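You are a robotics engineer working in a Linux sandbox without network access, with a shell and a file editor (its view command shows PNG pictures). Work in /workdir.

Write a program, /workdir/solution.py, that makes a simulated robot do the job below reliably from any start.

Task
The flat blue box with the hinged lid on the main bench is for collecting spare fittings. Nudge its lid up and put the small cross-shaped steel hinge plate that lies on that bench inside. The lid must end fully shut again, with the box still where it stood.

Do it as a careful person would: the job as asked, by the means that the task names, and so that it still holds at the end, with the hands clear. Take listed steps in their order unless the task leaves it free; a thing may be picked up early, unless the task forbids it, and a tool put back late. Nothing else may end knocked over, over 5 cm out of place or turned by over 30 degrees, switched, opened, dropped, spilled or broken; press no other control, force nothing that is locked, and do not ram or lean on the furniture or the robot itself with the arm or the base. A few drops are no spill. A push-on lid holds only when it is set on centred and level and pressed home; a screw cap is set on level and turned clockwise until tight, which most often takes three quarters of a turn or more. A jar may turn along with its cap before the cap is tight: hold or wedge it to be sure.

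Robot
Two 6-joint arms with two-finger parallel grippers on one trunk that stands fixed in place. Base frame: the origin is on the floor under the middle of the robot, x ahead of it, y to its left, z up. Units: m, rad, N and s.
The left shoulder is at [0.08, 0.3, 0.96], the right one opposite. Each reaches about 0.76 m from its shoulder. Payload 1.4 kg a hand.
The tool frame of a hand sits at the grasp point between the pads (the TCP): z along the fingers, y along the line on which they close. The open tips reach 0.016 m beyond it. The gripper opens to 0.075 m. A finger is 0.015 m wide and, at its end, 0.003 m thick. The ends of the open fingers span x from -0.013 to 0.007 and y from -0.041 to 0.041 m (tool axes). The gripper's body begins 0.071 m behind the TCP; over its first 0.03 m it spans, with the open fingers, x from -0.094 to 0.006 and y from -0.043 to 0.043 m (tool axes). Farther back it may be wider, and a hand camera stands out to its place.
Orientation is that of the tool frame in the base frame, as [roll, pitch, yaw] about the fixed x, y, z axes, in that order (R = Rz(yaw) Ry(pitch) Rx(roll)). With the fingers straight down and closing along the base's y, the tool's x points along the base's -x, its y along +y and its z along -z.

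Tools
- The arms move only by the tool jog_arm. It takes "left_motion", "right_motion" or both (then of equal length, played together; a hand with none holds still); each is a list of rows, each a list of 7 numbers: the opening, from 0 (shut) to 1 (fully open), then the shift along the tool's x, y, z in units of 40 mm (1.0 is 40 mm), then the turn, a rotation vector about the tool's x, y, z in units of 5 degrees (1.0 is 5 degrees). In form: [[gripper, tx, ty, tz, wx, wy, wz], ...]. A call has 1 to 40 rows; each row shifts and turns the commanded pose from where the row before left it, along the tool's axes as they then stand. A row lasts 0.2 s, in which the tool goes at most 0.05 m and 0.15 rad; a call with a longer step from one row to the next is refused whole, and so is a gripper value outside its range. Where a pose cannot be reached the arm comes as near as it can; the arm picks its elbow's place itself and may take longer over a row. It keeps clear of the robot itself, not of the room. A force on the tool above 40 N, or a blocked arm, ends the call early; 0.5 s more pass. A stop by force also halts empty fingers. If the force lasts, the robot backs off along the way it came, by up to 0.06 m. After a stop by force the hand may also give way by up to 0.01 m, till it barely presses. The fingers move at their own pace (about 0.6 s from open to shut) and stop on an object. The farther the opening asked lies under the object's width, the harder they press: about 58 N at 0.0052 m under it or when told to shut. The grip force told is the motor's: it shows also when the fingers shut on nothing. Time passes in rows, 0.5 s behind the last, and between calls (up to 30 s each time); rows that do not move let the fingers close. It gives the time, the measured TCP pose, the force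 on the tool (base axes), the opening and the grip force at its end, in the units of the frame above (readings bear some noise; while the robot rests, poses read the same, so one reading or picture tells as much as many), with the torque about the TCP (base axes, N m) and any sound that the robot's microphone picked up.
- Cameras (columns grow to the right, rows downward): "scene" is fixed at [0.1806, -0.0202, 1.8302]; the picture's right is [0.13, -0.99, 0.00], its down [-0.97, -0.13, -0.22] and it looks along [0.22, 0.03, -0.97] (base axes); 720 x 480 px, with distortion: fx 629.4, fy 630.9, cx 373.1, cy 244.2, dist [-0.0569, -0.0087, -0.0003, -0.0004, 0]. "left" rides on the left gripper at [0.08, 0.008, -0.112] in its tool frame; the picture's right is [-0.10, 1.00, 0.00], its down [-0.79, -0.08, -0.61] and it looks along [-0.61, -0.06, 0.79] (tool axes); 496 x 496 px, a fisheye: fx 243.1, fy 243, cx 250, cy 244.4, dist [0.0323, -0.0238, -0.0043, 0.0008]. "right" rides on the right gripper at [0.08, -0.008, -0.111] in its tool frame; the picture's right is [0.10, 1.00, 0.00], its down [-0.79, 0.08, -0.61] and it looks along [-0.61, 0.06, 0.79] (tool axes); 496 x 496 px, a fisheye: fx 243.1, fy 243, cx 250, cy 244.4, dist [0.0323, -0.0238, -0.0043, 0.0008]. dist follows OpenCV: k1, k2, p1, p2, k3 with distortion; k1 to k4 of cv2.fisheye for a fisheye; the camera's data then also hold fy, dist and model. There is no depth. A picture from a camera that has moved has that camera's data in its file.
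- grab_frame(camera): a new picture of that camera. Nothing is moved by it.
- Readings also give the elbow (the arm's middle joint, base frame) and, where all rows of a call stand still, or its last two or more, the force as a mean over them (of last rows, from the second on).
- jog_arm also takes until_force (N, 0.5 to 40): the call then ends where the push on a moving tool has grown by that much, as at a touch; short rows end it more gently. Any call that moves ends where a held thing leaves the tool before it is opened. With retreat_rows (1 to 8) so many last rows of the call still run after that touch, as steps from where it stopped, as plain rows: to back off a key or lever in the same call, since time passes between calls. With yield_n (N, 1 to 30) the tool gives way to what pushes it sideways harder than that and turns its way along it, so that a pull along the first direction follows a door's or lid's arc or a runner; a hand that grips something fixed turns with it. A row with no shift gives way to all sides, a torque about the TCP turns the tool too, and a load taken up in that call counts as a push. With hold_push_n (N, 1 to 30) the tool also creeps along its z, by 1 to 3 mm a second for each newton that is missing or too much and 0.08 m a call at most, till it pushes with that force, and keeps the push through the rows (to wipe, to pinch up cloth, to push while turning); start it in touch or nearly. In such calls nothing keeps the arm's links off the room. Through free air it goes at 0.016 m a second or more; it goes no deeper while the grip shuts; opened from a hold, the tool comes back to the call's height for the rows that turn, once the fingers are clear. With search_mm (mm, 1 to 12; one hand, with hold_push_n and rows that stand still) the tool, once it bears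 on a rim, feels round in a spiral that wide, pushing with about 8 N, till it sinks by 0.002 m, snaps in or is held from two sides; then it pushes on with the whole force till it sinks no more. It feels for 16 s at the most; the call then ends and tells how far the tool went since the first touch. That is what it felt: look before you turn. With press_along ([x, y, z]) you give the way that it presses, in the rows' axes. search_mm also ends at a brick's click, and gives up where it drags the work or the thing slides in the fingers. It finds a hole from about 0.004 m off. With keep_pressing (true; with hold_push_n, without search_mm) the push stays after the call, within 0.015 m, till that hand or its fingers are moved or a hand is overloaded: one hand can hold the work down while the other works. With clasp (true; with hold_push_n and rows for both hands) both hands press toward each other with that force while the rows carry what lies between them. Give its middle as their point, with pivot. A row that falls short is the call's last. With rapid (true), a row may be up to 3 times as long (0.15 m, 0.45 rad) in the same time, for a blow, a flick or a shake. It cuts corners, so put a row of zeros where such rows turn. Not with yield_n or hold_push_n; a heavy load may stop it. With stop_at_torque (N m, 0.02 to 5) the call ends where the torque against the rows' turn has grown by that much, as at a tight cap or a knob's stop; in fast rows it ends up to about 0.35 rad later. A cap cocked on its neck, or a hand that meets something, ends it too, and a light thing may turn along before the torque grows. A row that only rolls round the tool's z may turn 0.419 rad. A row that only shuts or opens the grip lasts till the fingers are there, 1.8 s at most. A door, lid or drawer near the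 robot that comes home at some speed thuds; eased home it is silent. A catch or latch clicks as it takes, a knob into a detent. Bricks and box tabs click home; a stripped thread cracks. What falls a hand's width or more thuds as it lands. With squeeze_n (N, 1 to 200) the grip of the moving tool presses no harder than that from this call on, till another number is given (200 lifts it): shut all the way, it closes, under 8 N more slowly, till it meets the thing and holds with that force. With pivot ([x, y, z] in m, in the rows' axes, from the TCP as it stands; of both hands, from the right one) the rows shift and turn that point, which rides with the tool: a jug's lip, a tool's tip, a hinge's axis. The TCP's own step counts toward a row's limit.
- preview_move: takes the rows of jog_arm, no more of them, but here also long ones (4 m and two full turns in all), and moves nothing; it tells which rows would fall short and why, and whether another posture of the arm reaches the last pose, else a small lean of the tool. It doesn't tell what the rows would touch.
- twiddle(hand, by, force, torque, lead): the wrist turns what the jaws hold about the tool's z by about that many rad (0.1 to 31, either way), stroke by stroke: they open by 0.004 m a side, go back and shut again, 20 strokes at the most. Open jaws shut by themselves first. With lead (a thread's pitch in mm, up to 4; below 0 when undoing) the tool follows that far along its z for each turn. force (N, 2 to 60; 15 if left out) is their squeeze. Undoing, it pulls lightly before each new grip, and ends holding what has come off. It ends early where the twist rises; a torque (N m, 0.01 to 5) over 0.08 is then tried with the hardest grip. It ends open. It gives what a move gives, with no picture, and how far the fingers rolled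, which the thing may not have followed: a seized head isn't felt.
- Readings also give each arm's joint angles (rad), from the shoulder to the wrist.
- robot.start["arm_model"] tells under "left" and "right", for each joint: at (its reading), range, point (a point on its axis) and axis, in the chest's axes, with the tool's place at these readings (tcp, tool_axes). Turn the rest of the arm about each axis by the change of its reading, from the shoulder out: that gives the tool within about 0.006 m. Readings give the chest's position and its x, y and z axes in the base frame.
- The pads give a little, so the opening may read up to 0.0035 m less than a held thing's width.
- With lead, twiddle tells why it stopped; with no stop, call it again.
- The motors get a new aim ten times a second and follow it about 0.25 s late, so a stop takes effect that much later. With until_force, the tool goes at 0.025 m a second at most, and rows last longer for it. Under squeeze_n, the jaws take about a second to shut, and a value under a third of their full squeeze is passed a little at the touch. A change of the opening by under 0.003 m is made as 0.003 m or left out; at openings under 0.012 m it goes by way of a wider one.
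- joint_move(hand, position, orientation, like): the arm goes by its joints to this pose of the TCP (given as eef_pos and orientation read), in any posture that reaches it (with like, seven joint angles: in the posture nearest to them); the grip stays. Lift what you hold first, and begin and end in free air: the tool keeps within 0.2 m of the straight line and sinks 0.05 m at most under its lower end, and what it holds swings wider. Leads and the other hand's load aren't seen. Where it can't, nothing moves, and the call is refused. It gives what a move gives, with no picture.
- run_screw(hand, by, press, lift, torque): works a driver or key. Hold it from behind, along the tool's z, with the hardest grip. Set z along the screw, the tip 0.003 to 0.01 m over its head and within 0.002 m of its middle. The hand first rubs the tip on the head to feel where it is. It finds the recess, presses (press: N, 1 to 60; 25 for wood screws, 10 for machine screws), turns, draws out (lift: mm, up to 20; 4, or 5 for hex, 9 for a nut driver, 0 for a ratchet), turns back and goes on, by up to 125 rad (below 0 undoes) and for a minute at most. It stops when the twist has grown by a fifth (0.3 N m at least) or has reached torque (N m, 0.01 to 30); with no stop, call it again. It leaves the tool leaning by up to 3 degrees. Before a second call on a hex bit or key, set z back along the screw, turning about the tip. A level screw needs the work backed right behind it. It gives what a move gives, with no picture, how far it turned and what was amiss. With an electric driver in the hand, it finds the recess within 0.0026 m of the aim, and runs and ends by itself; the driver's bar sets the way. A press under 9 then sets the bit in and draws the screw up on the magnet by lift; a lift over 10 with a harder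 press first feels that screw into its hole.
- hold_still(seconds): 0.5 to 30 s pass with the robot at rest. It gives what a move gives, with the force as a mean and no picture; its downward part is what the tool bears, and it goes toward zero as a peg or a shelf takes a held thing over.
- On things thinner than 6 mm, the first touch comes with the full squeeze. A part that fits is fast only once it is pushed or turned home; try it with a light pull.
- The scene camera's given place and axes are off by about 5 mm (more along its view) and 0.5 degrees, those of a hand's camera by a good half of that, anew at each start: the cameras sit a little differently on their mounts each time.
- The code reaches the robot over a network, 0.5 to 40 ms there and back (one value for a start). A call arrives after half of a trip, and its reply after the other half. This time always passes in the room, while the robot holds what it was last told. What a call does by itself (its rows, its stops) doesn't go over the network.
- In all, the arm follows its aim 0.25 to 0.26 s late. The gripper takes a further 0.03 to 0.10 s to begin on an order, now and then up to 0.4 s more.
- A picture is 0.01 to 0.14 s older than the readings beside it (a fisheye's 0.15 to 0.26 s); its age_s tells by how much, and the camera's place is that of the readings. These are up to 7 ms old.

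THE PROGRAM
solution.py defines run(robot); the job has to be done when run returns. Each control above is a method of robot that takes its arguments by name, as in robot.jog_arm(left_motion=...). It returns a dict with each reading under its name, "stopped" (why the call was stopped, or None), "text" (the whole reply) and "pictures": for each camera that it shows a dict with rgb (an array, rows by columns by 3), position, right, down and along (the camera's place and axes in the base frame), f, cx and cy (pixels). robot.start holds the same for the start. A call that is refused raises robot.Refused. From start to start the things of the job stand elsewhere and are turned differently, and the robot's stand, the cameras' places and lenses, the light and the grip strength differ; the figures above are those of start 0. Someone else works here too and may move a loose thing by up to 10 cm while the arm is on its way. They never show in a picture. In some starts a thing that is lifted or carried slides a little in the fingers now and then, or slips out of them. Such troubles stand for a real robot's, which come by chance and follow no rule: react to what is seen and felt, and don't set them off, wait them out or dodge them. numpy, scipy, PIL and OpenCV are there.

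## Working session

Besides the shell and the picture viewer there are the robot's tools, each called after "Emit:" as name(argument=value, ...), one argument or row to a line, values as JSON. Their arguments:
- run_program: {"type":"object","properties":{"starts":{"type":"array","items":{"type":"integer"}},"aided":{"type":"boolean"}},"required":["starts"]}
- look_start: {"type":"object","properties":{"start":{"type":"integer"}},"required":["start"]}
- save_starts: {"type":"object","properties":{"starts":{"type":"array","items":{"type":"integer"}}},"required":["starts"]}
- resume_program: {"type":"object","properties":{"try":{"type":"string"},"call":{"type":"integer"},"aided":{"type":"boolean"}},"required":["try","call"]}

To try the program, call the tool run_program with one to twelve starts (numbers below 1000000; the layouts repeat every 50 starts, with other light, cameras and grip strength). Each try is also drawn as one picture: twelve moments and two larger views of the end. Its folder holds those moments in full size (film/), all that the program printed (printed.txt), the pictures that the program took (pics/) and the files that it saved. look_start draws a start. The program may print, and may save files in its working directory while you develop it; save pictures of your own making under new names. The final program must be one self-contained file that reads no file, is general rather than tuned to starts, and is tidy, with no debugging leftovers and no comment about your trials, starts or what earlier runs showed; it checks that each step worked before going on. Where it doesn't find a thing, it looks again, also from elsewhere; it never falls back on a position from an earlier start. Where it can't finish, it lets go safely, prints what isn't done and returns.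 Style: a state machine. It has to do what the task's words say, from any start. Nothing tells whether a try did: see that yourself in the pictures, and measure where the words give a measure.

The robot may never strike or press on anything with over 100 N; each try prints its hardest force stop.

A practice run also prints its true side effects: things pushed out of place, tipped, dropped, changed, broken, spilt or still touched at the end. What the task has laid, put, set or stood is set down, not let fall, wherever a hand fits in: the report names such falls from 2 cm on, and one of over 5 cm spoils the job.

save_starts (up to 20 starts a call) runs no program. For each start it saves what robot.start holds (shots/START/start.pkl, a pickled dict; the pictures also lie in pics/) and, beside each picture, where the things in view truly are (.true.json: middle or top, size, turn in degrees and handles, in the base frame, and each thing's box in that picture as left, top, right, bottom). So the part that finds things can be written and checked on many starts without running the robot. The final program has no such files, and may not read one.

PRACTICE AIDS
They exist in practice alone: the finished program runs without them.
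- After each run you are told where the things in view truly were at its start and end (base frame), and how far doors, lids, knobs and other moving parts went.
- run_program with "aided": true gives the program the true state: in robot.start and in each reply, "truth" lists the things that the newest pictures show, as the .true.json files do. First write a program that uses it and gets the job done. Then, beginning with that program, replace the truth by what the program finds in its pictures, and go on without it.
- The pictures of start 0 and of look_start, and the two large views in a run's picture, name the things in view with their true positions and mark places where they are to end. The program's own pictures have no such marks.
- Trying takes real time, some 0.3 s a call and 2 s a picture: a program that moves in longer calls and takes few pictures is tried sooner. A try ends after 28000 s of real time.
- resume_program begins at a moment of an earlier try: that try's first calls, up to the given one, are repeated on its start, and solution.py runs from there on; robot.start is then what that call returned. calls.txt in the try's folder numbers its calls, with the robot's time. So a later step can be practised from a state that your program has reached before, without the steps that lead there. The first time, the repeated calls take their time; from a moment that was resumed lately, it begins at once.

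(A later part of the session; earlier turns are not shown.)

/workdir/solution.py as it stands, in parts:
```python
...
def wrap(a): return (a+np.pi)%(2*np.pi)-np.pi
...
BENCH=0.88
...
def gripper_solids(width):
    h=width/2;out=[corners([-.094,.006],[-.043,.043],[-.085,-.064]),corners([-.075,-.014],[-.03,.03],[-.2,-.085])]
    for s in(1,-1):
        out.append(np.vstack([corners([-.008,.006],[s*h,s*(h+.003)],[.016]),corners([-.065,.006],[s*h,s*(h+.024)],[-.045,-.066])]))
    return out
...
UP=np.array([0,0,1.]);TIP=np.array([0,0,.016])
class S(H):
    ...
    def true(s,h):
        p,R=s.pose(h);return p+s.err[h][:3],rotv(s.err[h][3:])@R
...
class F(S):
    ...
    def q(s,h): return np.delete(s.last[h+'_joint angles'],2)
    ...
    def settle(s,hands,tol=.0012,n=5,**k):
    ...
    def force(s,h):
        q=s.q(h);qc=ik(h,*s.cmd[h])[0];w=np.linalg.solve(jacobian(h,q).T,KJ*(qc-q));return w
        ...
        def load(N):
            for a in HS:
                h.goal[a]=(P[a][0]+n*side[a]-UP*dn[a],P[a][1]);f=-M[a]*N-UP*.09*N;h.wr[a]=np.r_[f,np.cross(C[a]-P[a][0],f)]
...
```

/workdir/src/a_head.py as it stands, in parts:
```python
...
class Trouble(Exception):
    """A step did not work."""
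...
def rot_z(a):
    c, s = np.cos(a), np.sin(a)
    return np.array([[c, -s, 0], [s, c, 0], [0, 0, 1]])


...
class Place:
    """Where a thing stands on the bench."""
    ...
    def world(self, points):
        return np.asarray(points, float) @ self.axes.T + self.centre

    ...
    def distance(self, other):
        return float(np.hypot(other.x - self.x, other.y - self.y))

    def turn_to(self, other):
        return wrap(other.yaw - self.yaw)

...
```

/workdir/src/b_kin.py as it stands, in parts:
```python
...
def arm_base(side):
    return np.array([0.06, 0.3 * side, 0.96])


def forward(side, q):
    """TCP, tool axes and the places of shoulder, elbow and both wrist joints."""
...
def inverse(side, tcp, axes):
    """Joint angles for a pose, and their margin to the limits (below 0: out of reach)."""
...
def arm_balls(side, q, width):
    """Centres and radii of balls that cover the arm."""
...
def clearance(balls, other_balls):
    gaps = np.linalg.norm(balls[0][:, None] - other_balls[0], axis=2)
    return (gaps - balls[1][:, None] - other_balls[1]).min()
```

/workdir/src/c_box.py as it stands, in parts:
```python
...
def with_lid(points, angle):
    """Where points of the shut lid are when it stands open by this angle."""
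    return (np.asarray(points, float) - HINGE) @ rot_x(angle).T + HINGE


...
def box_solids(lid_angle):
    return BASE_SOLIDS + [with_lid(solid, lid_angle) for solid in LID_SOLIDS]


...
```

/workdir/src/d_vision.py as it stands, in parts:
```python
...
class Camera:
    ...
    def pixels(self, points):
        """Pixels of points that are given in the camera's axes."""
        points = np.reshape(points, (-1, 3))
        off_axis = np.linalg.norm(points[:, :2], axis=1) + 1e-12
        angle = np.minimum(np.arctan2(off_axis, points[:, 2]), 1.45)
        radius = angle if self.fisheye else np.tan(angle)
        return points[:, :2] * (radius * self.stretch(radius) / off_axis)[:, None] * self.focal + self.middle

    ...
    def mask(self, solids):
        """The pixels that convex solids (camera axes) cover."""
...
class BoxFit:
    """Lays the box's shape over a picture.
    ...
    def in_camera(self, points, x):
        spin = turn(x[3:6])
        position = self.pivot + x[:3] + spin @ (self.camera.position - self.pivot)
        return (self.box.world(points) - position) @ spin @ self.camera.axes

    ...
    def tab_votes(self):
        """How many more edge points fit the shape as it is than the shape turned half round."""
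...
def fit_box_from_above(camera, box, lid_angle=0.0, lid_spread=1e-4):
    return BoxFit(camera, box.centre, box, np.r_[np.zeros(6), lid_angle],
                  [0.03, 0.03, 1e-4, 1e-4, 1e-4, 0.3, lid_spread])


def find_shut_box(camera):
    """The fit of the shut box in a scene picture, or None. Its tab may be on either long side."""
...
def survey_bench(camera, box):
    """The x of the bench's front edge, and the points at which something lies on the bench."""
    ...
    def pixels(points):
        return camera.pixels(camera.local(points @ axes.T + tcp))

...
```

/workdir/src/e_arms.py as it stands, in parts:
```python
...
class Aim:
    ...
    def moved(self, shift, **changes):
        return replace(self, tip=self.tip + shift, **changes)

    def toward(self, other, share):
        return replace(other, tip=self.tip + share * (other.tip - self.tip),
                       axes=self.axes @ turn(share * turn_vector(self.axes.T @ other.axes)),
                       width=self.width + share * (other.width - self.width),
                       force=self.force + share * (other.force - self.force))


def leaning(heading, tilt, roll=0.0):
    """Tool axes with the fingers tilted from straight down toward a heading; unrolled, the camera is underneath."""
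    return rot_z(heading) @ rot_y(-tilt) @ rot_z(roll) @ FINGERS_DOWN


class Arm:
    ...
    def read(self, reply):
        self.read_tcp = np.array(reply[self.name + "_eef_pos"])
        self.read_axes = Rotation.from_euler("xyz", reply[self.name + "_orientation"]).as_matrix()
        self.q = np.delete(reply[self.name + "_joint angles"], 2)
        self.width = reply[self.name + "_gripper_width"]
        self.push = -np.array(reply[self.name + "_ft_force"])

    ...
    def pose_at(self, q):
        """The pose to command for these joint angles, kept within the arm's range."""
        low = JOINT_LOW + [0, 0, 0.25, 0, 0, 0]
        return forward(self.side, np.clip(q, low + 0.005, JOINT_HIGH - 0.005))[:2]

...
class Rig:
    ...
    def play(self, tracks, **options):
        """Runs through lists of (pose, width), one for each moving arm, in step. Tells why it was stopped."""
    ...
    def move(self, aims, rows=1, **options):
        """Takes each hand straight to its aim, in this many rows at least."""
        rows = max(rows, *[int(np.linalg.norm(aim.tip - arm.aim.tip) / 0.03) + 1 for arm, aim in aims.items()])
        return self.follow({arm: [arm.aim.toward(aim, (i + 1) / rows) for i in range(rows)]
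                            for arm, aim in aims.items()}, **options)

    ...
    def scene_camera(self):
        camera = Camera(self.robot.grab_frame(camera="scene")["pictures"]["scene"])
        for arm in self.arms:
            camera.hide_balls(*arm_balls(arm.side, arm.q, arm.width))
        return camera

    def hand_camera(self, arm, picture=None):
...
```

View /workdir/dev/m0.png

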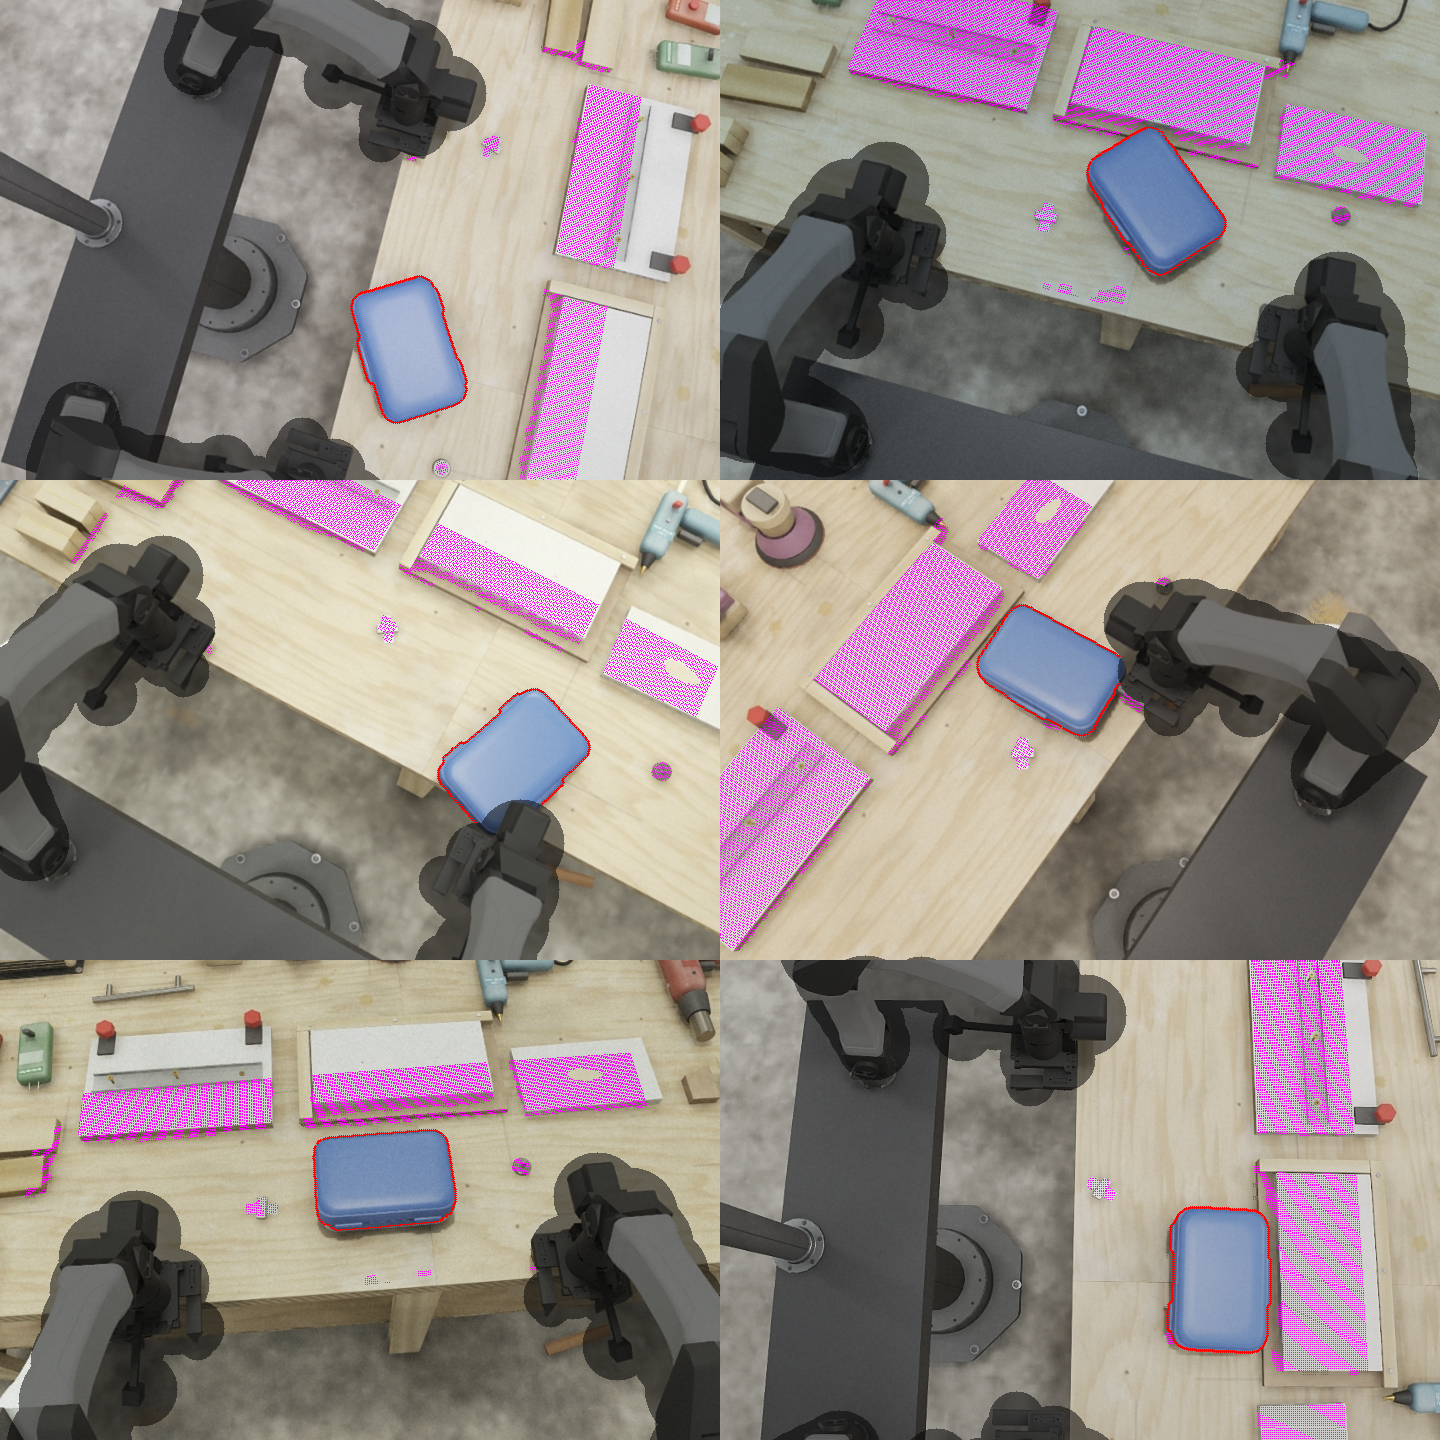

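```bash
cd /workdir/src
cat > f_plan.py <<'E'
# ---------------------------------------------------------------- planning

def hand_points(width):
    """Points all over the gripper's skin, in tool axes."""
    solids = gripper_solids(width)
    return np.vstack([np.linspace(solid, np.roll(solid, shift, 0), 3, endpoint=False).reshape(-1, 3)
                      for solid in solids for shift in (1, 2, 4)])


def block_gap(points, low, high):
    beyond = np.maximum(low - points, points - high)
    return np.linalg.norm(np.maximum(beyond, 0), axis=1) + np.minimum(beyond.max(1), 0)


@dataclass
class Room:
    """What the hands have to keep clear of."""
    edge: float = BENCH_LOW[0]
    box: Place = None
    lid_angle: float = 0.0

    def gap(self, points):
        gap = block_gap(points, np.array([self.edge, -9, 0]), np.array([9, 9, BENCH])).min()
        if self.box is None:
            return gap
        local, half = self.box.local(points), np.array([HALF_LENGTH, HALF_WIDTH + 0.004, 0])
        return min(gap, block_gap(local, -half, half + SEAM * UP).min(),
                   block_gap(with_lid(local, -self.lid_angle), -half + SEAM * UP, half + LID_TOP * UP).min())

    def gap_at(self, side, q, skin):
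        tcp, axes, joints = forward(side, q)
        return min(self.gap(skin @ axes.T + tcp), self.gap(np.array(joints[2:])) - 0.045)


def parked(arm, wide=False):
    """An aim beside the bench, out of the scene camera's way."""
    heading = arm.side * (1.1 if wide else 0.65)
    return Aim(arm_base(arm.side) + rot_z(heading) @ [0.29, 0, 0.04], leaning(heading, 0.25), FULL_OPENING)


def joint_way(room, arm, aim):
    """Joint angles that lead from the arm's aim to a new one, past the bench and the box."""
    start, end = arm.joints(arm.aim), arm.joints(aim)
    skin = hand_points(max(arm.aim.width, aim.width))

    def raised(q, height):
        tcp, axes, _ = forward(arm.side, q)
        for share in (1.0, 0.6, 0.3):
            other, margin = inverse(arm.side, tcp + share * height * UP, axes)
            if margin > 0.02:
                return other
        return q

    def through(*vias):
        stops = [start, *vias, end]
        return np.vstack([np.linspace(a, b, int(abs(b - a).max() / 0.1) + 2)[1:] for a, b in zip(stops, stops[1:])])

    def gap(way):
        return min(room.gap_at(arm.side, q, skin) for q in way)

    wanted = min(0.04, gap([start]), gap([end])) - 0.004
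    ways = [through()] + [through(raised(start, h), raised(end, h)) for h in (0.03, 0.07, 0.12)]
    ways.append(through(raised(start, 0.07), arm.joints(parked(arm)), raised(end, 0.07)))
    return next((way for way in ways if gap(way) >= wanted), None) if any(
        gap(way) >= wanted for way in ways) else max(ways, key=gap)


def plan_slide(arms, start, end):
    """Two spots on the lid (box axes) and two hand attitudes with which the box can be slid; or None."""
    places = [start.toward(end, share) for share in (0, 0.5, 1)]
    skin = hand_points(0.0)
    skin = skin[skin[:, 2] < -0.03]
    best, best_score = None, 0.0

    def attitudes(arm, spot):
        tips = [place.world(spot) for place in places]
        reach = tips[1] - arm_base(arm.side)
        found = []
        for heading in np.arctan2(reach[1], reach[0]) - arm.side * np.radians([0, 20, 40]):
            for tilt in np.radians([20, 30, 40, 50, 58]):
                aims = [Aim(tip, leaning(heading, tilt)) for tip in tips]
                poses = [inverse(arm.side, aim.tcp, aim.axes) for aim in aims]
                score = min(min(margin for _, margin in poses) / 0.25, 1.0) - 0.2 * tilt
                if score > 0 and all(Room(box=place).gap(skin @ aim.axes.T + aim.tcp) > 0.012
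                                     for place, aim in zip(places, aims)):
                    found.append((score, aims[0].axes, [arm_balls(arm.side, q, 0.0) for q, _ in poses]))
        return sorted(found, key=lambda option: -option[0])[:6]

    for angle in np.radians(np.arange(0, 360, 15)):
        way = np.array([np.cos(angle), np.sin(angle), 0])
        if min((place.axes @ way)[1] for place in places) < 0.5:
            continue
        radius = 1 / max(abs(way[0]) / 0.078, abs(way[1]) / 0.044)
        spots = [arm.side * radius * way + LID_TOP * UP for arm in arms]
        lefts, rights = (attitudes(arm, spot) for arm, spot in zip(arms, spots))
        for left in lefts:
            for right in rights:
                gap = min(map(clearance, left[2], right[2]))
                score = min(left[0], right[0], (gap - 0.01) / 0.04) * (0.5 + radius / 0.08)
                if score > best_score:
                    best, best_score = dict(zip(arms, zip(spots, (left[1], right[1])))), score
    return best


E
cat > g_job.py <<'E'
# ---------------------------------------------------------------- the job

SLIDE_PRESS = 9.0           # N with which each hand bears on the lid to slide the box


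class Job:
    def __init__(self, robot):
        self.rig = Rig(robot)
        self.room = Room()
        self.home = None            # where the box stood
        self.spot = None            # where it is opened
        self.tab_votes = 0.0        # the evidence that the tab is on the side where it is taken to be

    @property
    def box(self):
        return self.room.box

    # ---- looking

    def count_tab_votes(self, fit):
        self.tab_votes += fit.tab_votes()
        if self.tab_votes < 0:
            self.tab_votes = -self.tab_votes
            self.room.box, self.home = (place and replace(place, yaw=wrap(place.yaw + np.pi))
                                        for place in (self.box, self.home))

    def see_box(self, expected=None):
        """Parks the arms and finds the shut box in the scene picture."""
        for wide in (False, True):
            self.park(wide)
            camera = self.rig.scene_camera()
            fit = find_shut_box(camera)
            if fit:
                place = fit.place()
                if expected and abs(expected.turn_to(place)) > np.pi / 2:
                    fit = fit_box_from_above(camera, replace(place, yaw=place.yaw + np.pi))
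                self.room.box = fit.place()
                self.count_tab_votes(fit)
                return camera
        raise Trouble("the box is not to be seen")

    def sight(self, arm, lid_spread=1e-4):
        """Finds where a hand truly is, from the box in its picture."""
        camera = self.rig.hand_camera(arm)
        for guess in (arm.error, np.zeros(6)):
            fit = BoxFit(camera, arm.read_tcp, self.box, np.r_[guess, self.room.lid_angle],
                         [0.012] * 3 + [0.07] * 3 + [lid_spread])
            if fit.sound and np.linalg.norm(fit.x[:3]) < 0.04:
                arm.error = fit.x[:6]
                return fit
        raise Trouble(f"the {arm.name} hand's camera doesn't find the box where it was")

    # ---- moving

    def travel(self, aims):
        """Takes hands through free air to new aims."""
        ways = {arm: joint_way(self.room, arm, aim) for arm, aim in aims.items()}
        count = max(map(len, ways.values()))
        tracks = {}
        for arm, way in ways.items():
            picks = np.minimum(np.arange(count), len(way) - 1)
            tracks[arm] = [(arm.pose_at(q + arm.bias), aims[arm].width) for q in way[picks]]
            arm.aim = aims[arm]
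        stopped = self.rig.play(tracks)
        if stopped:
            raise Trouble(f"a hand was stopped on its way ({stopped})")

    def park(self, wide=False):
        aims = {arm: parked(arm, wide) for arm in self.rig.arms}
        aims = {arm: aim for arm, aim in aims.items() if np.linalg.norm(aim.tip - arm.aim.tip) > 0.01}
        if aims:
            self.travel(aims)

    def slide(self, end):
        """Both hands bear on the lid and take the box along."""
        rig, start = self.rig, self.box
        for share in (1.0, 0.6, 0.3):
            grips = plan_slide(rig.arms, start, start.toward(end, share))
            if grips:
                end = start.toward(end, share)
                break
        else:
            raise Trouble("the box can't be reached with both hands")

        def on_lid(place, lift=0.0, press=0.0):
            return {arm: Aim(place.world(spot) + lift * UP, axes, force=-press * UP)
                    for arm, (spot, axes) in grips.items()}

        self.travel(on_lid(start, 0.04))
        for arm in rig.arms:
            self.sight(arm)
        rig.settle(on_lid(start, 0.012), 0.003)
        rig.move(on_lid(start, 0.003, SLIDE_PRESS), 4)
        lead = {arm: np.zeros(3) for arm in rig.arms}
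        length = max(np.linalg.norm(end.world(spot) - start.world(spot)) for spot, _ in grips.values())
        count = int(length / 0.035) + 1
        for step in range(1, count + 5):
            aims = on_lid(start.toward(end, min(step / count, 1)), 0.003, SLIDE_PRESS)
            stopped = rig.move({arm: aim.moved(lead[arm]) for arm, aim in aims.items()}, 3 if step <= count else 1)
            misses = {arm: (aim.tip - arm.tip) * [1, 1, 0] for arm, aim in aims.items()}
            worst = max(map(np.linalg.norm, misses.values()))
            if stopped or worst > 0.045 or step >= count and worst < 0.002:
                break
            for arm in rig.arms:
                lead[arm] += 0.8 * misses[arm]
        rest = {arm: replace(arm.aim, tip=np.r_[arm.tip[:2], arm.aim.tip[2]]) for arm in rig.arms}
        rig.move(rest, 2)
        rig.move({arm: aim.moved(0.035 * UP, force=np.zeros(3)) for arm, aim in rest.items()}, 4)
        self.room.box = end
        self.see_box(end)

    def slide_to(self, goal, distance, angle):
        """Slides the box to where goal() says; it is turned far only at the work spot, which has room for that."""
        for _ in range(8):
            box, end = self.box, goal()
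            turning = box.turn_to(end)
            if box.distance(end) < distance and abs(turning) < angle:
                return
            if abs(turning) > 0.3 and box.distance(self.spot) > 0.03:
                end = replace(self.spot, yaw=box.yaw)
            elif abs(turning) > 0.3:
                end = replace(self.spot, yaw=box.yaw + turning / np.ceil(abs(turning) / 1.2))
            self.slide(end)
        raise Trouble("the box doesn't follow the hands")

    # ---- states

    def survey(self):
        rig = self.rig
        rig.move({arm: arm.aim.moved(0.1 * UP) for arm in rig.arms})
        camera = self.see_box()
        self.room.edge, things = survey_bench(camera, self.box)
        self.home = self.box
        self.spot = Place(np.clip(self.room.edge + 0.095, 0.47, 0.55), 0.0, np.pi / 2)
        return "bring_box"

    def bring_box(self):
        self.slide_to(lambda: self.spot, 0.025, 0.08)
        return "return_box"

    def return_box(self):
        self.slide_to(lambda: self.home, 0.004, 0.035)
        return None


def run(robot):
    job, state = Job(robot), "survey"
    while state:
        state = getattr(job, state)()
E
cat > /workdir/dev/z_dev.py <<'E'


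# ======== development wrapper ========
import pickle, time
np.set_printoptions(precision=4,suppress=True,linewidth=200)
class Spy:
    def __init__(s,robot):
        s.r=robot;s.start=robot.start;s.Refused=robot.Refused;s.log=[('start',{},robot.start)];s.truth=robot.start.get('truth');s.t=0
    def __getattr__(s,name):
        def f(**k):
            o=getattr(s.r,name)(**k);s.log.append((name,k,o));s.truth=o.get('truth') or s.truth;s.t=o.get('time_s',s.t)
            if o.get('stopped') or 'short' in o['text']: print('!!',len(s.log)-1,str(o['stopped'])[:100],[l[:160] for l in o['text'].split('\n') if 'short' in l])
            for l in o['text'].split('\n'):
                if 'heard' in l: print('   ',len(s.log)-1,l[:60])
            return o
        return f
    def thing(s,n): return next((x for x in s.truth or [] if x['name']==n and 'centre' in x),None)
    def box(s):
        B,L=s.thing('lunch box'),s.thing('lunch box lid')
        if not B or not L: return None
        d=np.array(L['pivot'])-B['centre'];y=np.arctan2(-d[1],-d[0])-np.pi/2;ax=L['axis'];y2=np.arctan2(ax[1],ax[0])
        return Place(*B['centre'][:2],y+wrap(y2-y,np.pi))
    def lid(s): return (s.thing('lunch box lid') or {}).get('now')
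    def say(s):
        b=s.box();P=s.thing('hinge plate')
        return '#%d t%.0f '%(len(s.log)-1,s.t)+('' if b is None else 'true %s lid %s tilt %s'%(fp(b),s.lid(),s.thing('lunch box')['tilt']))+('' if P is None else ' plate %s t%s'%(P['centre'],P['tilt']))
def fp(b): return 'None' if b is None else '(%.0f %.0f %.1f)'%(b.x*1e3,b.y*1e3,np.degrees(b.yaw))
def mm(v): return '['+' '.join('%.0f'%x for x in np.asarray(v)*1e3)+']'
def nn(v): return '['+' '.join('%.0f'%x for x in np.asarray(v))+']'
def drawfit(fit,name):
    cam=fit.camera;im=cv2.resize(cam.rgb[...,::-1].copy(),None,fx=2,fy=2,interpolation=cv2.INTER_CUBIC)
    for S in box_solids(fit.x[6]):
        cv2.drawContours(im,[c*2 for c in cv2.findContours(cam.mask([fit.in_camera(S,fit.x)]),cv2.RETR_LIST,cv2.CHAIN_APPROX_NONE)[0]],-1,(0,0,255),1)
    for R,c in((fit.edge_rays,(0,255,0)),(fit.seam_rays,(0,255,255))):
        for p in cam.pixels(R) if len(R) else []: cv2.circle(im,tuple(((p+.5)*2).astype(int)),1,c,-1)
    cv2.drawContours(im,[c*2 for c in cv2.findContours(cam.hidden,cv2.RETR_LIST,cv2.CHAIN_APPROX_NONE)[0]],-1,(255,0,255),1)
    cv2.imwrite(name,im)
SPY=None;JOB=None;DRAW=False
def after(cls,name,fn):
    old=getattr(cls,name)
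    def new(self,*a,**k):
        try: r=old(self,*a,**k)
        except Trouble as e: print('TROUBLE in',name,e,SPY.say());raise
        fn(self,r,*a,**k);return r
    setattr(cls,name,new)
_ji=Job.__init__
def _init(self,robot):
    global JOB;JOB=self;_ji(self,robot)
Job.__init__=_init
_bi=BoxFit.__init__
def _binit(self,*a,**k):
    _bi(self,*a,**k)
    if self.camera.fisheye and (DRAW or not self.sound): drawfit(self,'fit%03d.png'%(len(SPY.log)-1))
BoxFit.__init__=_binit
_run=run
def run(robot):
    global SPY;SPY=Spy(robot);t=time.process_time()
    try: main(SPY)
    finally: pickle.dump(SPY.log,open('log.pkl','wb'));print('end',SPY.say(),'cpu %.0f'%(time.process_time()-t))
def main(robot): _run(robot)
E
cat > /workdir/dev/bld.sh <<'E'
#!/bin/bash
cd /workdir; if [ -z "$1" ]; then cat src/[a-g]_*.py > solution.py; else cat src/[a-g]_*.py dev/z_dev.py dev/$1 > solution.py; fi
E
chmod +x /workdir/dev/bld.sh
cat > /workdir/dev/x1.py <<'E'
DRAW=True
after(Job,'slide',lambda j,r,end:print('slide to',fp(end),'seen',fp(j.box),'votes %.0f'%j.tab_votes,SPY.say()))
after(Job,'survey',lambda j,r:print('survey',fp(j.box),'edge %.3f'%j.room.edge,'votes %.0f'%j.tab_votes,SPY.say()))
after(Job,'sight',lambda j,f,arm,*a,**k:print('  sight',arm.name,mm(f.x[:3]),np.degrees(f.x[3:6]).round(1),f.matches,len(f.edge_rays),'doubt',mm(f.doubt[:3]*10),'tab %.0f'%f.tab_votes()))
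def tr(rig,r,aims,*a,**k):
    if any(abs(x.force[2])>0 for x in aims.values()):
        b=SPY.box();off=JOB.home.centre-H0.centre
        print('    ',len(SPY.log)-1,fp(b),*['| %s push %s'%(mm(b.local(arm.tip-off)),nn(arm.push)) for arm in aims])
after(Rig,'move',tr)
def main(robot):
    global H0;H0=SPY.box();_run(robot)
E
cat > /workdir/dev/dry2.py <<'E'
"""kinematic dry run with a perfect world: python dev/dry2.py START..."""
import sys,pickle,json,numpy as np,os,time
from scipy.spatial.transform import Rotation as Rot
g={}
exec(''.join(open(f'/workdir/src/{f}').read() for f in sorted(os.listdir('/workdir/src')) if f.endswith('.py')),g);globals().update(g)
def truebox(things):
    B=[x for x in things if x['name']=='lunch box' and 'centre' in x][0];L=[x for x in things if x['name']=='lunch box lid'][0]
    d=np.array(L['handles'][0])-L['pivot'];return Place(*B['centre'][:2],np.arctan2(d[1],d[0])-np.pi/2)
class Fake:
    class Refused(Exception): pass
    def __init__(s,n):
        s.start=pickle.load(open(f'/workdir/shots/{n}/start.pkl','rb'));s.T=json.load(open(f'/workdir/shots/{n}/pics/000_scene.true.json'))['things']
        s.o=dict(s.start);s.P={h:(np.array(s.o[h+'_eef_pos']),Rot.from_euler('xyz',s.o[h+'_orientation']).as_matrix()) for h in SIDES};s.k=0;s.worst=9;s.gap=9;s.rows=0;s.low=9
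        s.q={h:np.delete(s.o[h+'_joint angles'],2) for h in SIDES}
    def jog_arm(s,**k):
        s.k+=1;o=dict(s.o);n=max(len(k.get(h+'_motion',[])) for h in SIDES);assert n<=40;s.rows+=n
        for i in range(n):
            for h,sd in SIDES.items():
                rows=k.get(h+'_motion')
                if not rows: continue
                assert len(rows)==n;r=rows[i];p,R=s.P[h]
                assert np.linalg.norm(r[1:4])*.04<=.0501 and np.linalg.norm(r[4:])*np.radians(5)<=.1501 and 0<=r[0]<=1,r
                p=p+R@np.array(r[1:4])*.04;R=R@Rot.from_rotvec(np.array(r[4:])*np.radians(5)).as_matrix();s.q[h],m=inverse(sd,p,R);s.worst=min(s.worst,m)
                s.P[h]=(p,R);o[h+'_gripper_width']=r[0]*.075
            s.gap=min(s.gap,clearance(*[arm_balls(sd,s.q[h],o[h+'_gripper_width']) for h,sd in SIDES.items()]))
        for arm in s.job.rig.arms:
            h=arm.name;q=arm.joints(arm.aim);p,R,_=forward(arm.side,q)
            o[h+'_eef_pos']=list(p);o[h+'_orientation']=list(Rot.from_matrix(R).as_euler('xyz'));o[h+'_joint angles']=list(np.insert(q,2,0))
        o['time_s']+=.5+.2*n;o['stopped']=None;o['text']='';s.o=o;return o
    def grab_frame(s,camera): return {'pictures':s.start['pictures'],'text':'','stopped':None}
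def see_box(s,expected=None):
    s.park();s.room.box=expected or truebox(s.rig.robot.T);return s.rig.scene_camera()
Job.see_box=see_box;Job.sight=lambda *a,**k:None
if __name__=='__main__':
  _sl=Job.slide;N=[0]
  def slide(s,end): N[0]+=1;_sl(s,end)
  Job.slide=slide
  for n in map(int,sys.argv[1:]) if len(sys.argv)>1 else range(50):
    f=Fake(n);j=f.job=Job(f);st='survey';N[0]=0;t=time.time()
    try:
        while st: st=getattr(j,st)()
    except Trouble as e: print(n,'TROUBLE',st,e)
    print(n,'slides',N[0],'calls',f.k,'t %.0f margin %.3f armgap %.3f cpu %.1f'%(f.o['time_s'],f.worst,f.gap,time.time()-t))
E
cd /workdir; python dev/dry2.py
```

```text
0 slides 8 calls 76 t 144 margin 0.093 armgap 0.023 cpu 1.6
1 slides 4 calls 42 t 79 margin 0.103 armgap 0.073 cpu 0.9
2 slides 10 calls 88 t 171 margin 0.025 armgap 0.013 cpu 2.4
3 slides 6 calls 50 t 103 margin 0.064 armgap 0.047 cpu 1.4
4 slides 6 calls 50 t 94 margin 0.185 armgap 0.047 cpu 1.6
5 slides 6 calls 52 t 106 margin 0.107 armgap 0.028 cpu 1.3
6 slides 10 calls 84 t 165 margin 0.005 armgap 0.015 cpu 2.5
7 slides 4 calls 36 t 69 margin 0.104 armgap 0.058 cpu 0.9
8 slides 6 calls 52 t 107 margin 0.005 armgap 0.038 cpu 1.4
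9 slides 8 calls 70 t 142 margin 0.104 armgap 0.042 cpu 1.4
10 slides 6 calls 56 t 109 margin 0.140 armgap 0.039 cpu 1.3
11 slides 4 calls 36 t 65 margin 0.187 armgap 0.049 cpu 1.0
12 slides 4 calls 48 t 83 margin 0.036 armgap 0.056 cpu 1.0
13 slides 4 calls 38 t 73 margin 0.005 armgap 0.052 cpu 1.1
14 slides 8 calls 74 t 142 margin 0.191 armgap 0.016 cpu 1.6
15 slides 4 calls 44 t 80 margin 0.005 armgap 0.052 cpu 1.0
16 slides 4 calls 36 t 73 margin 0.107 armgap 0.057 cpu 0.8
17 slides 2 calls 18 t 36 margin 0.179 armgap 0.056 cpu 0.5
18 slides 4 calls 38 t 71 margin 0.203 armgap 0.056 cpu 1.0
19 slides 8 calls 72 t 141 margin 0.025 armgap 0.023 cpu 2.1
20 slides 8 calls 72 t 134 margin 0.122 armgap 0.014 cpu 1.8
21 slides 6 calls 50 t 96 margin 0.025 armgap 0.054 cpu 1.4
22 slides 2 calls 18 t 36 margin 0.106 armgap 0.058 cpu 0.5
23 slides 8 calls 72 t 136 margin 0.202 armgap 0.016 cpu 1.7
24 slides 2 calls 22 t 43 margin 0.081 armgap 0.047 cpu 0.6
25 slides 10 calls 90 t 168 margin 0.047 armgap 0.015 cpu 2.4
26 slides 8 calls 72 t 140 margin 0.105 armgap 0.043 cpu 1.4
27 slides 6 calls 52 t 105 margin 0.197 armgap 0.038 cpu 1.4
28 slides 4 calls 42 t 75 margin 0.206 armgap 0.047 cpu 1.0
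29 slides 4 calls 42 t 77 margin 0.025 armgap 0.057 cpu 1.0
30 slides 4 calls 48 t 88 margin 0.101 armgap 0.071 cpu 0.8
31 slides 6 calls 52 t 99 margin 0.139 armgap 0.053 cpu 1.4
32 slides 4 calls 34 t 62 margin 0.117 armgap 0.051 cpu 1.0
33 slides 2 calls 22 t 42 margin 0.110 armgap 0.070 cpu 0.4
34 slides 2 calls 22 t 42 margin 0.089 armgap 0.086 cpu 0.4
35 slides 3 calls 24 t 49 margin 0.105 armgap 0.057 cpu 0.7
36 slides 2 calls 20 t 37 margin 0.203 armgap 0.058 cpu 0.6
37 slides 6 calls 56 t 107 margin 0.135 armgap 0.015 cpu 1.3
38 slides 8 calls 65 t 128 margin 0.025 armgap 0.014 cpu 2.1
39 slides 4 calls 40 t 75 margin 0.102 armgap 0.058 cpu 0.9
40 slides 7 calls 59 t 116 margin 0.167 armgap 0.014 cpu 1.8
41 slides 4 calls 38 t 70 margin 0.200 armgap 0.051 cpu 1.0
42 slides 8 calls 74 t 143 margin 0.175 armgap 0.016 cpu 1.7
43 slides 4 calls 42 t 75 margin 0.172 armgap 0.052 cpu 1.0
44 slides 6 calls 50 t 100 margin 0.025 armgap 0.023 cpu 1.2
45 slides 6 calls 60 t 110 margin 0.091 armgap 0.045 cpu 1.4
46 slides 8 calls 66 t 137 margin 0.005 armgap 0.037 cpu 1.7
47 slides 4 calls 34 t 61 margin 0.203 armgap 0.052 cpu 1.0
48 slides 6 calls 54 t 107 margin 0.025 armgap 0.053 cpu 1.4
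49 slides 6 calls 56 t 106 margin 0.025 armgap 0.044 cpu 1.3
```

```bash
cd /workdir; dev/bld.sh x1.py; python -c "import runpy;runpy.run_path('solution.py')" && echo ok
```

```text
ok
```

Emit:
run_program(
  starts=[16],
  aided=true,
)

```text
start 16: the program crashed; ended at 107 s after 80 calls; force stops 1, the hardest at 40 N; side effects: none; picture: runs/057_start16/film.png
truly, at the start (base frame, m): hinge plate middle [0.485, 0.206, 0.884], turned 51.0 degrees; round knob middle [0.635, -0.328, 0.892], turned 90.0 degrees; lunch box middle [0.559, -0.052, 0.901], turned -27.0 degrees; lunch box lid middle [0.558, -0.054, 0.947], turned to -0.0 degrees (shut 0.0, open 105.0); freshly glued block middle [0.51, 0.64, 0.905], turned -88.0 degrees; freshly glued block middle [0.57, 0.64, 0.905], turned -90.0 degrees; dark pine sample middle [0.675, 0.59, 0.89], turned -87.0 degrees; filled trim board middle [0.8, -0.4, 0.889], turned -88.0 degrees; middle runner screw middle [0.84, 0.3, 0.91], slid to 0.0 (shut 0.0, open 0.014)
truly, at the end (base frame, m): hinge plate middle [0.485, 0.206, 0.884], turned 51.0 degrees; lunch box lid middle [0.561, -0.052, 0.947], turned to -0.0 degrees (shut 0.0, open 105.0); lunch box middle [0.562, -0.05, 0.902], turned -29.0 degrees; round knob middle [0.635, -0.328, 0.892], turned 90.0 degrees; marked drawer front middle [0.84, -0.08, 0.901], turned -90.0 degrees; filled trim board middle [0.8, -0.4, 0.889], turned -88.0 degrees; middle runner screw middle [0.84, 0.3, 0.91], slid to 0.0 (shut 0.0, open 0.014)
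truly, parts that move: lunch box lid turns from 0 (shut) to 105 (open) degrees: -0 at the start, -0 to -0 on the way, -0 at the end; middle runner screw slides from 0 (shut) to 14 (open) mm: 0 at the start, 0 to 0 on the way, 0 at the end; left runner screw slides from 0 (shut) to 14 (open) mm: 0 at the start, 0 to 0 on the way, 0 at the end; vice handle turns from 0 (shut) to 1440 (open) degrees: -0 at the start, -0 to -0 on the way, -0 at the end
]
     68 (567 -43 -209.4) | [79 -38 74] push [6 -7 -11] | [-76 50 75] push [9 -1 -6]
     69 (567 -43 -209.4) | [79 -37 74] push [0 -4 -12] | [-76 50 76] push [-1 -4 -10]
     70 (567 -43 -209.4) | [78 -36 74] push [2 -7 -13] | [-76 50 75] push [4 -2 -7]
     71 (567 -48 -207.3) | [79 -37 74] push [-4 -2 -15] | [-76 50 76] push [-2 -4 -10]
     72 (567 -48 -207.3) | [79 -37 74] push [-4 -3 -14] | [-75 50 76] push [-5 -3 -11]
     73 (567 -48 -207.3) | [79 -42 75] push [-2 1 -13] | [-73 48 75] push [5 2 -8]
slide to (564 -36 153.4) seen (567 -34 152.0) votes 119 #76 t100  plate [0.485, 0.206, 0.884] t0
  sight left [5 23 -6] [ 3.5  0.5 -0.5] 205 215 doubt [7 5 6] tab 29
  sight right [3 14 -3] [ 2.9  2.7 -5. ] 233 229 doubt [12 6 10] tab 0
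!! 80 stopped in row 1 (left hand): the force on the tool passed its limit at 40 N (the readings are from  []
TROUBLE in slide a hand was stopped (stopped in row 1 (left hand): the force on the tool passed its limit at 40 N (the readings are from after the stop); the commanded pose is now the measured one) #80 t107 true (562 -50 -208.6) lid -0.0 tilt 0 plate [0.485, 0.206, 0.884] t0
end #80 t107 true (562 -50 -208.6) lid -0.0 tilt 0 plate [0.485, 0.206, 0.884] t0 cpu 6
Traceback (most recent call last):
  File "solution.py", line 1058, in run
    try: main(SPY)
         ~~~~^^^^^
  File "solution.py", line 1071, in main
    global H0;H0=SPY.box();_run(robot)
                           ~~~~^^^^^^^
  File "solution.py", line 1000, in run
    state = getattr(job, state)()
  File "solution.py", line 993, in return_box
    self.slide_to(lambda: self.home, 0.004, 0.035)
    ~~~~~~~~~~~~~^^^^^^^^^^^^^^^^^^^^^^^^^^^^^^^^^
  File "solution.py", line 974, in slide_to
    self.slide(end)
    ~~~~~~~~~~^^^^^
  File "solution.py", line 1042, in new
    try: r=old(self,*a,**k)
           ~~~^^^^^^^^^^^^^
  File "solution.py", line 943, in slide
    rig.settle(on_lid(start, 0.012), 0.003)
    ~~~~~~~~~~^^^^^^^^^^^^^^^^^^^^^^^^^^^^^
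  File "solution.py", line 719, in settle
    raise Trouble(f"a hand was stopped ({stopped})")
<run_path>.Trouble: a hand was stopped (stopped in row 1 (left hand): the force on the tool passed its limit at 40 N (the readings are from after the stop); the commanded pose is now the measured one)
```

```bash
cd /workdir; cat runs/057_start16/printed.txt | cut -c1-170 | head -90
```

```text
survey (564 -36 153.4) edge 0.454 votes 30 #3 t4  plate [0.485, 0.206, 0.884] t0
  sight left [2 20 -4] [ 3.8  0.  -0.2] 176 186 doubt [13 6 10] tab 19
  sight right [1 14 -1] [ 2.1  2.9 -4.8] 213 217 doubt [13 8 9] tab 1
     11 (559 -52 -207.3) | [81 -43 76] push [2 -2 -10] | [-72 47 78] push [1 -0 -13]
     12 (559 -52 -207.3) | [81 -47 77] push [-4 5 -10] | [-70 44 78] push [-1 2 -13]
     13 (555 -29 -205.5) | [84 -47 78] push [-4 6 -10] | [-68 42 78] push [3 5 -8]
     14 (554 -24 -204.8) | [84 -48 77] push [-6 5 -10] | [-67 43 78] push [-3 1 -13]
     15 (554 -23 -204.8) | [84 -47 78] push [-5 6 -10] | [-67 43 78] push [-3 2 -11]
     16 (553 -20 -204.8) | [84 -47 77] push [-4 4 -7] | [-67 43 79] push [-7 2 -13]
     17 (553 -20 -204.8) | [84 -47 77] push [-4 3 -8] | [-67 43 79] push [-8 -0 -11]
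     18 (553 -20 -204.8) | [82 -43 77] push [4 -4 -7] | [-70 46 78] push [6 3 -6]
slide to (549 0 153.4) seen (552 -4 155.3) votes 60 #21 t28  plate [0.485, 0.206, 0.884] t0
  sight left [3 21 -7] [3.8 0.3 0.1] 232 233 doubt [6 5 5] tab 23
  sight right [3 14 -3] [ 2.7  2.9 -4.8] 238 235 doubt [12 5 9] tab 0
     28 (548 -19 -205.5) | [81 -41 74] push [0 -0 -16] | [-76 46 76] push [-3 -1 -12]
     29 (552 -24 -216.1) | [80 -46 73] push [8 -2 -12] | [-72 47 76] push [-8 -3 -8]
     30 (552 -28 -245.7) | [84 -47 73] push [6 -0 -11] | [-68 48 76] push [-7 -0 -8]
     31 (546 -24 -266.6) | [84 -48 73] push [9 -3 -11] | [-67 49 77] push [-6 1 -9]
     32 (546 -24 -266.6) | [84 -48 74] push [6 -1 -11] | [-67 49 76] push [-3 1 -7]
     33 (546 -24 -266.6) | [84 -48 73] push [7 -3 -12] | [-66 49 76] push [-4 2 -7]
     34 (546 -24 -266.6) | [84 -48 73] push [8 -2 -12] | [-66 50 76] push [-3 2 -8]
     35 (546 -24 -266.6) | [82 -47 74] push [-2 0 -14] | [-69 47 76] push [2 0 -8]
slide to (549 0 90.0) seen (548 -9 93.2) votes 60 #38 t51  plate [0.485, 0.206, 0.884] t0
  sight left [4 18 -7] [ 3.6  0.6 -1.1] 262 290 doubt [5 3 3] tab 28
  sight right [4 10 -4] [ 3.5  3.1 -4.2] 247 251 doubt [7 7 8] tab 2
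     47 (543 -24 -267.1) | [78 -39 75] push [-3 1 -13] | [-78 48 75] push [3 2 -12]
     48 (550 -15 -257.3) | [77 -36 76] push [-6 2 -9] | [-82 47 75] push [6 3 -12]
     49 (550 -6 -231.1) | [77 -31 76] push [-6 1 -9] | [-84 48 74] push [10 2 -10]
     50 (547 -4 -211.5) | [77 -29 76] push [-3 -2 -7] | [-85 49 74] push [9 4 -10]
     51 (547 -4 -211.5) | [77 -29 75] push [-1 -4 -6] | [-85 49 74] push [7 2 -11]
     52 (547 -4 -211.5) | [77 -28 75] push [-0 -4 -6] | [-84 49 74] push [10 3 -10]
     53 (547 -4 -210.7) | [77 -28 75] push [0 -4 -6] | [-83 49 74] push [5 3 -12]
     54 (547 -4 -210.7) | [77 -28 75] push [-1 -5 -6] | [-83 49 74] push [6 2 -11]
     55 (547 -4 -210.7) | [77 -32 75] push [2 -1 -8] | [-82 48 75] push [-2 -1 -14]
slide to (549 0 153.4) seen (545 12 149.7) votes 90 #58 t77  plate [0.485, 0.206, 0.884] t0
  sight left [3 21 -5] [3.2 0.7 0. ] 205 210 doubt [9 6 6] tab 24
  sight right [4 14 -3] [ 2.6  3.1 -4.1] 251 257 doubt [10 5 8] tab -0
     66 (542 -4 -211.2) | [80 -43 74] push [5 -3 -11] | [-73 48 76] push [-3 -3 -13]
     67 (545 -8 -211.2) | [78 -39 73] push [3 -3 -13] | [-76 49 76] push [-1 -3 -11]
     68 (567 -43 -209.4) | [79 -38 74] push [6 -7 -11] | [-76 50 75] push [9 -1 -6]
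     69 (567 -43 -209.4) | [79 -37 74] push [0 -4 -12] | [-76 50 76] push [-1 -4 -10]
     70 (567 -43 -209.4) | [78 -36 74] push [2 -7 -13] | [-76 50 75] push [4 -2 -7]
     71 (567 -48 -207.3) | [79 -37 74] push [-4 -2 -15] | [-76 50 76] push [-2 -4 -10]
     72 (567 -48 -207.3) | [79 -37 74] push [-4 -3 -14] | [-75 50 76] push [-5 -3 -11]
     73 (567 -48 -207.3) | [79 -42 75] push [-2 1 -13] | [-73 48 75] push [5 2 -8]
slide to (564 -36 153.4) seen (567 -34 152.0) votes 119 #76 t100  plate [0.485, 0.206, 0.884] t0
  sight left [5 23 -6] [ 3.5  0.5 -0.5] 205 215 doubt [7 5 6] tab 29
  sight right [3 14 -3] [ 2.9  2.7 -5. ] 233 229 doubt [12 6 10] tab 0
!! 80 stopped in row 1 (left hand): the force on the tool passed its limit at 40 N (the readings are from  []
TROUBLE in slide a hand was stopped (stopped in row 1 (left hand): the force on the tool passed its limit at 40 N (the readings are from after the stop); the commanded po
end #80 t107 true (562 -50 -208.6) lid -0.0 tilt 0 plate [0.485, 0.206, 0.884] t0 cpu 6
Traceback (most recent call last):
  File "solution.py", line 1058, in run
    try: main(SPY)
         ~~~~^^^^^
  File "solution.py", line 1071, in main
    global H0;H0=SPY.box();_run(robot)
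                           ~~~~^^^^^^^
  File "solution.py", line 1000, in run
    state = getattr(job, state)()
  File "solution.py", line 993, in return_box
    self.slide_to(lambda: self.home, 0.004, 0.035)
    ~~~~~~~~~~~~~^^^^^^^^^^^^^^^^^^^^^^^^^^^^^^^^^
  File "solution.py", line 974, in slide_to
    self.slide(end)
    ~~~~~~~~~~^^^^^
  File "solution.py", line 1042, in new
    try: r=old(self,*a,**k)
           ~~~^^^^^^^^^^^^^
  File "solution.py", line 943, in slide
    rig.settle(on_lid(start, 0.012), 0.003)
    ~~~~~~~~~~^^^^^^^^^^^^^^^^^^^^^^^^^^^^^
  File "solution.py", line 719, in settle
    raise Trouble(f"a hand was stopped ({stopped})")
<run_path>.Trouble: a hand was stopped (stopped in row 1 (left hand): the force on the tool passed its limit at 40 N (the readings are from after the stop); the commanded
```

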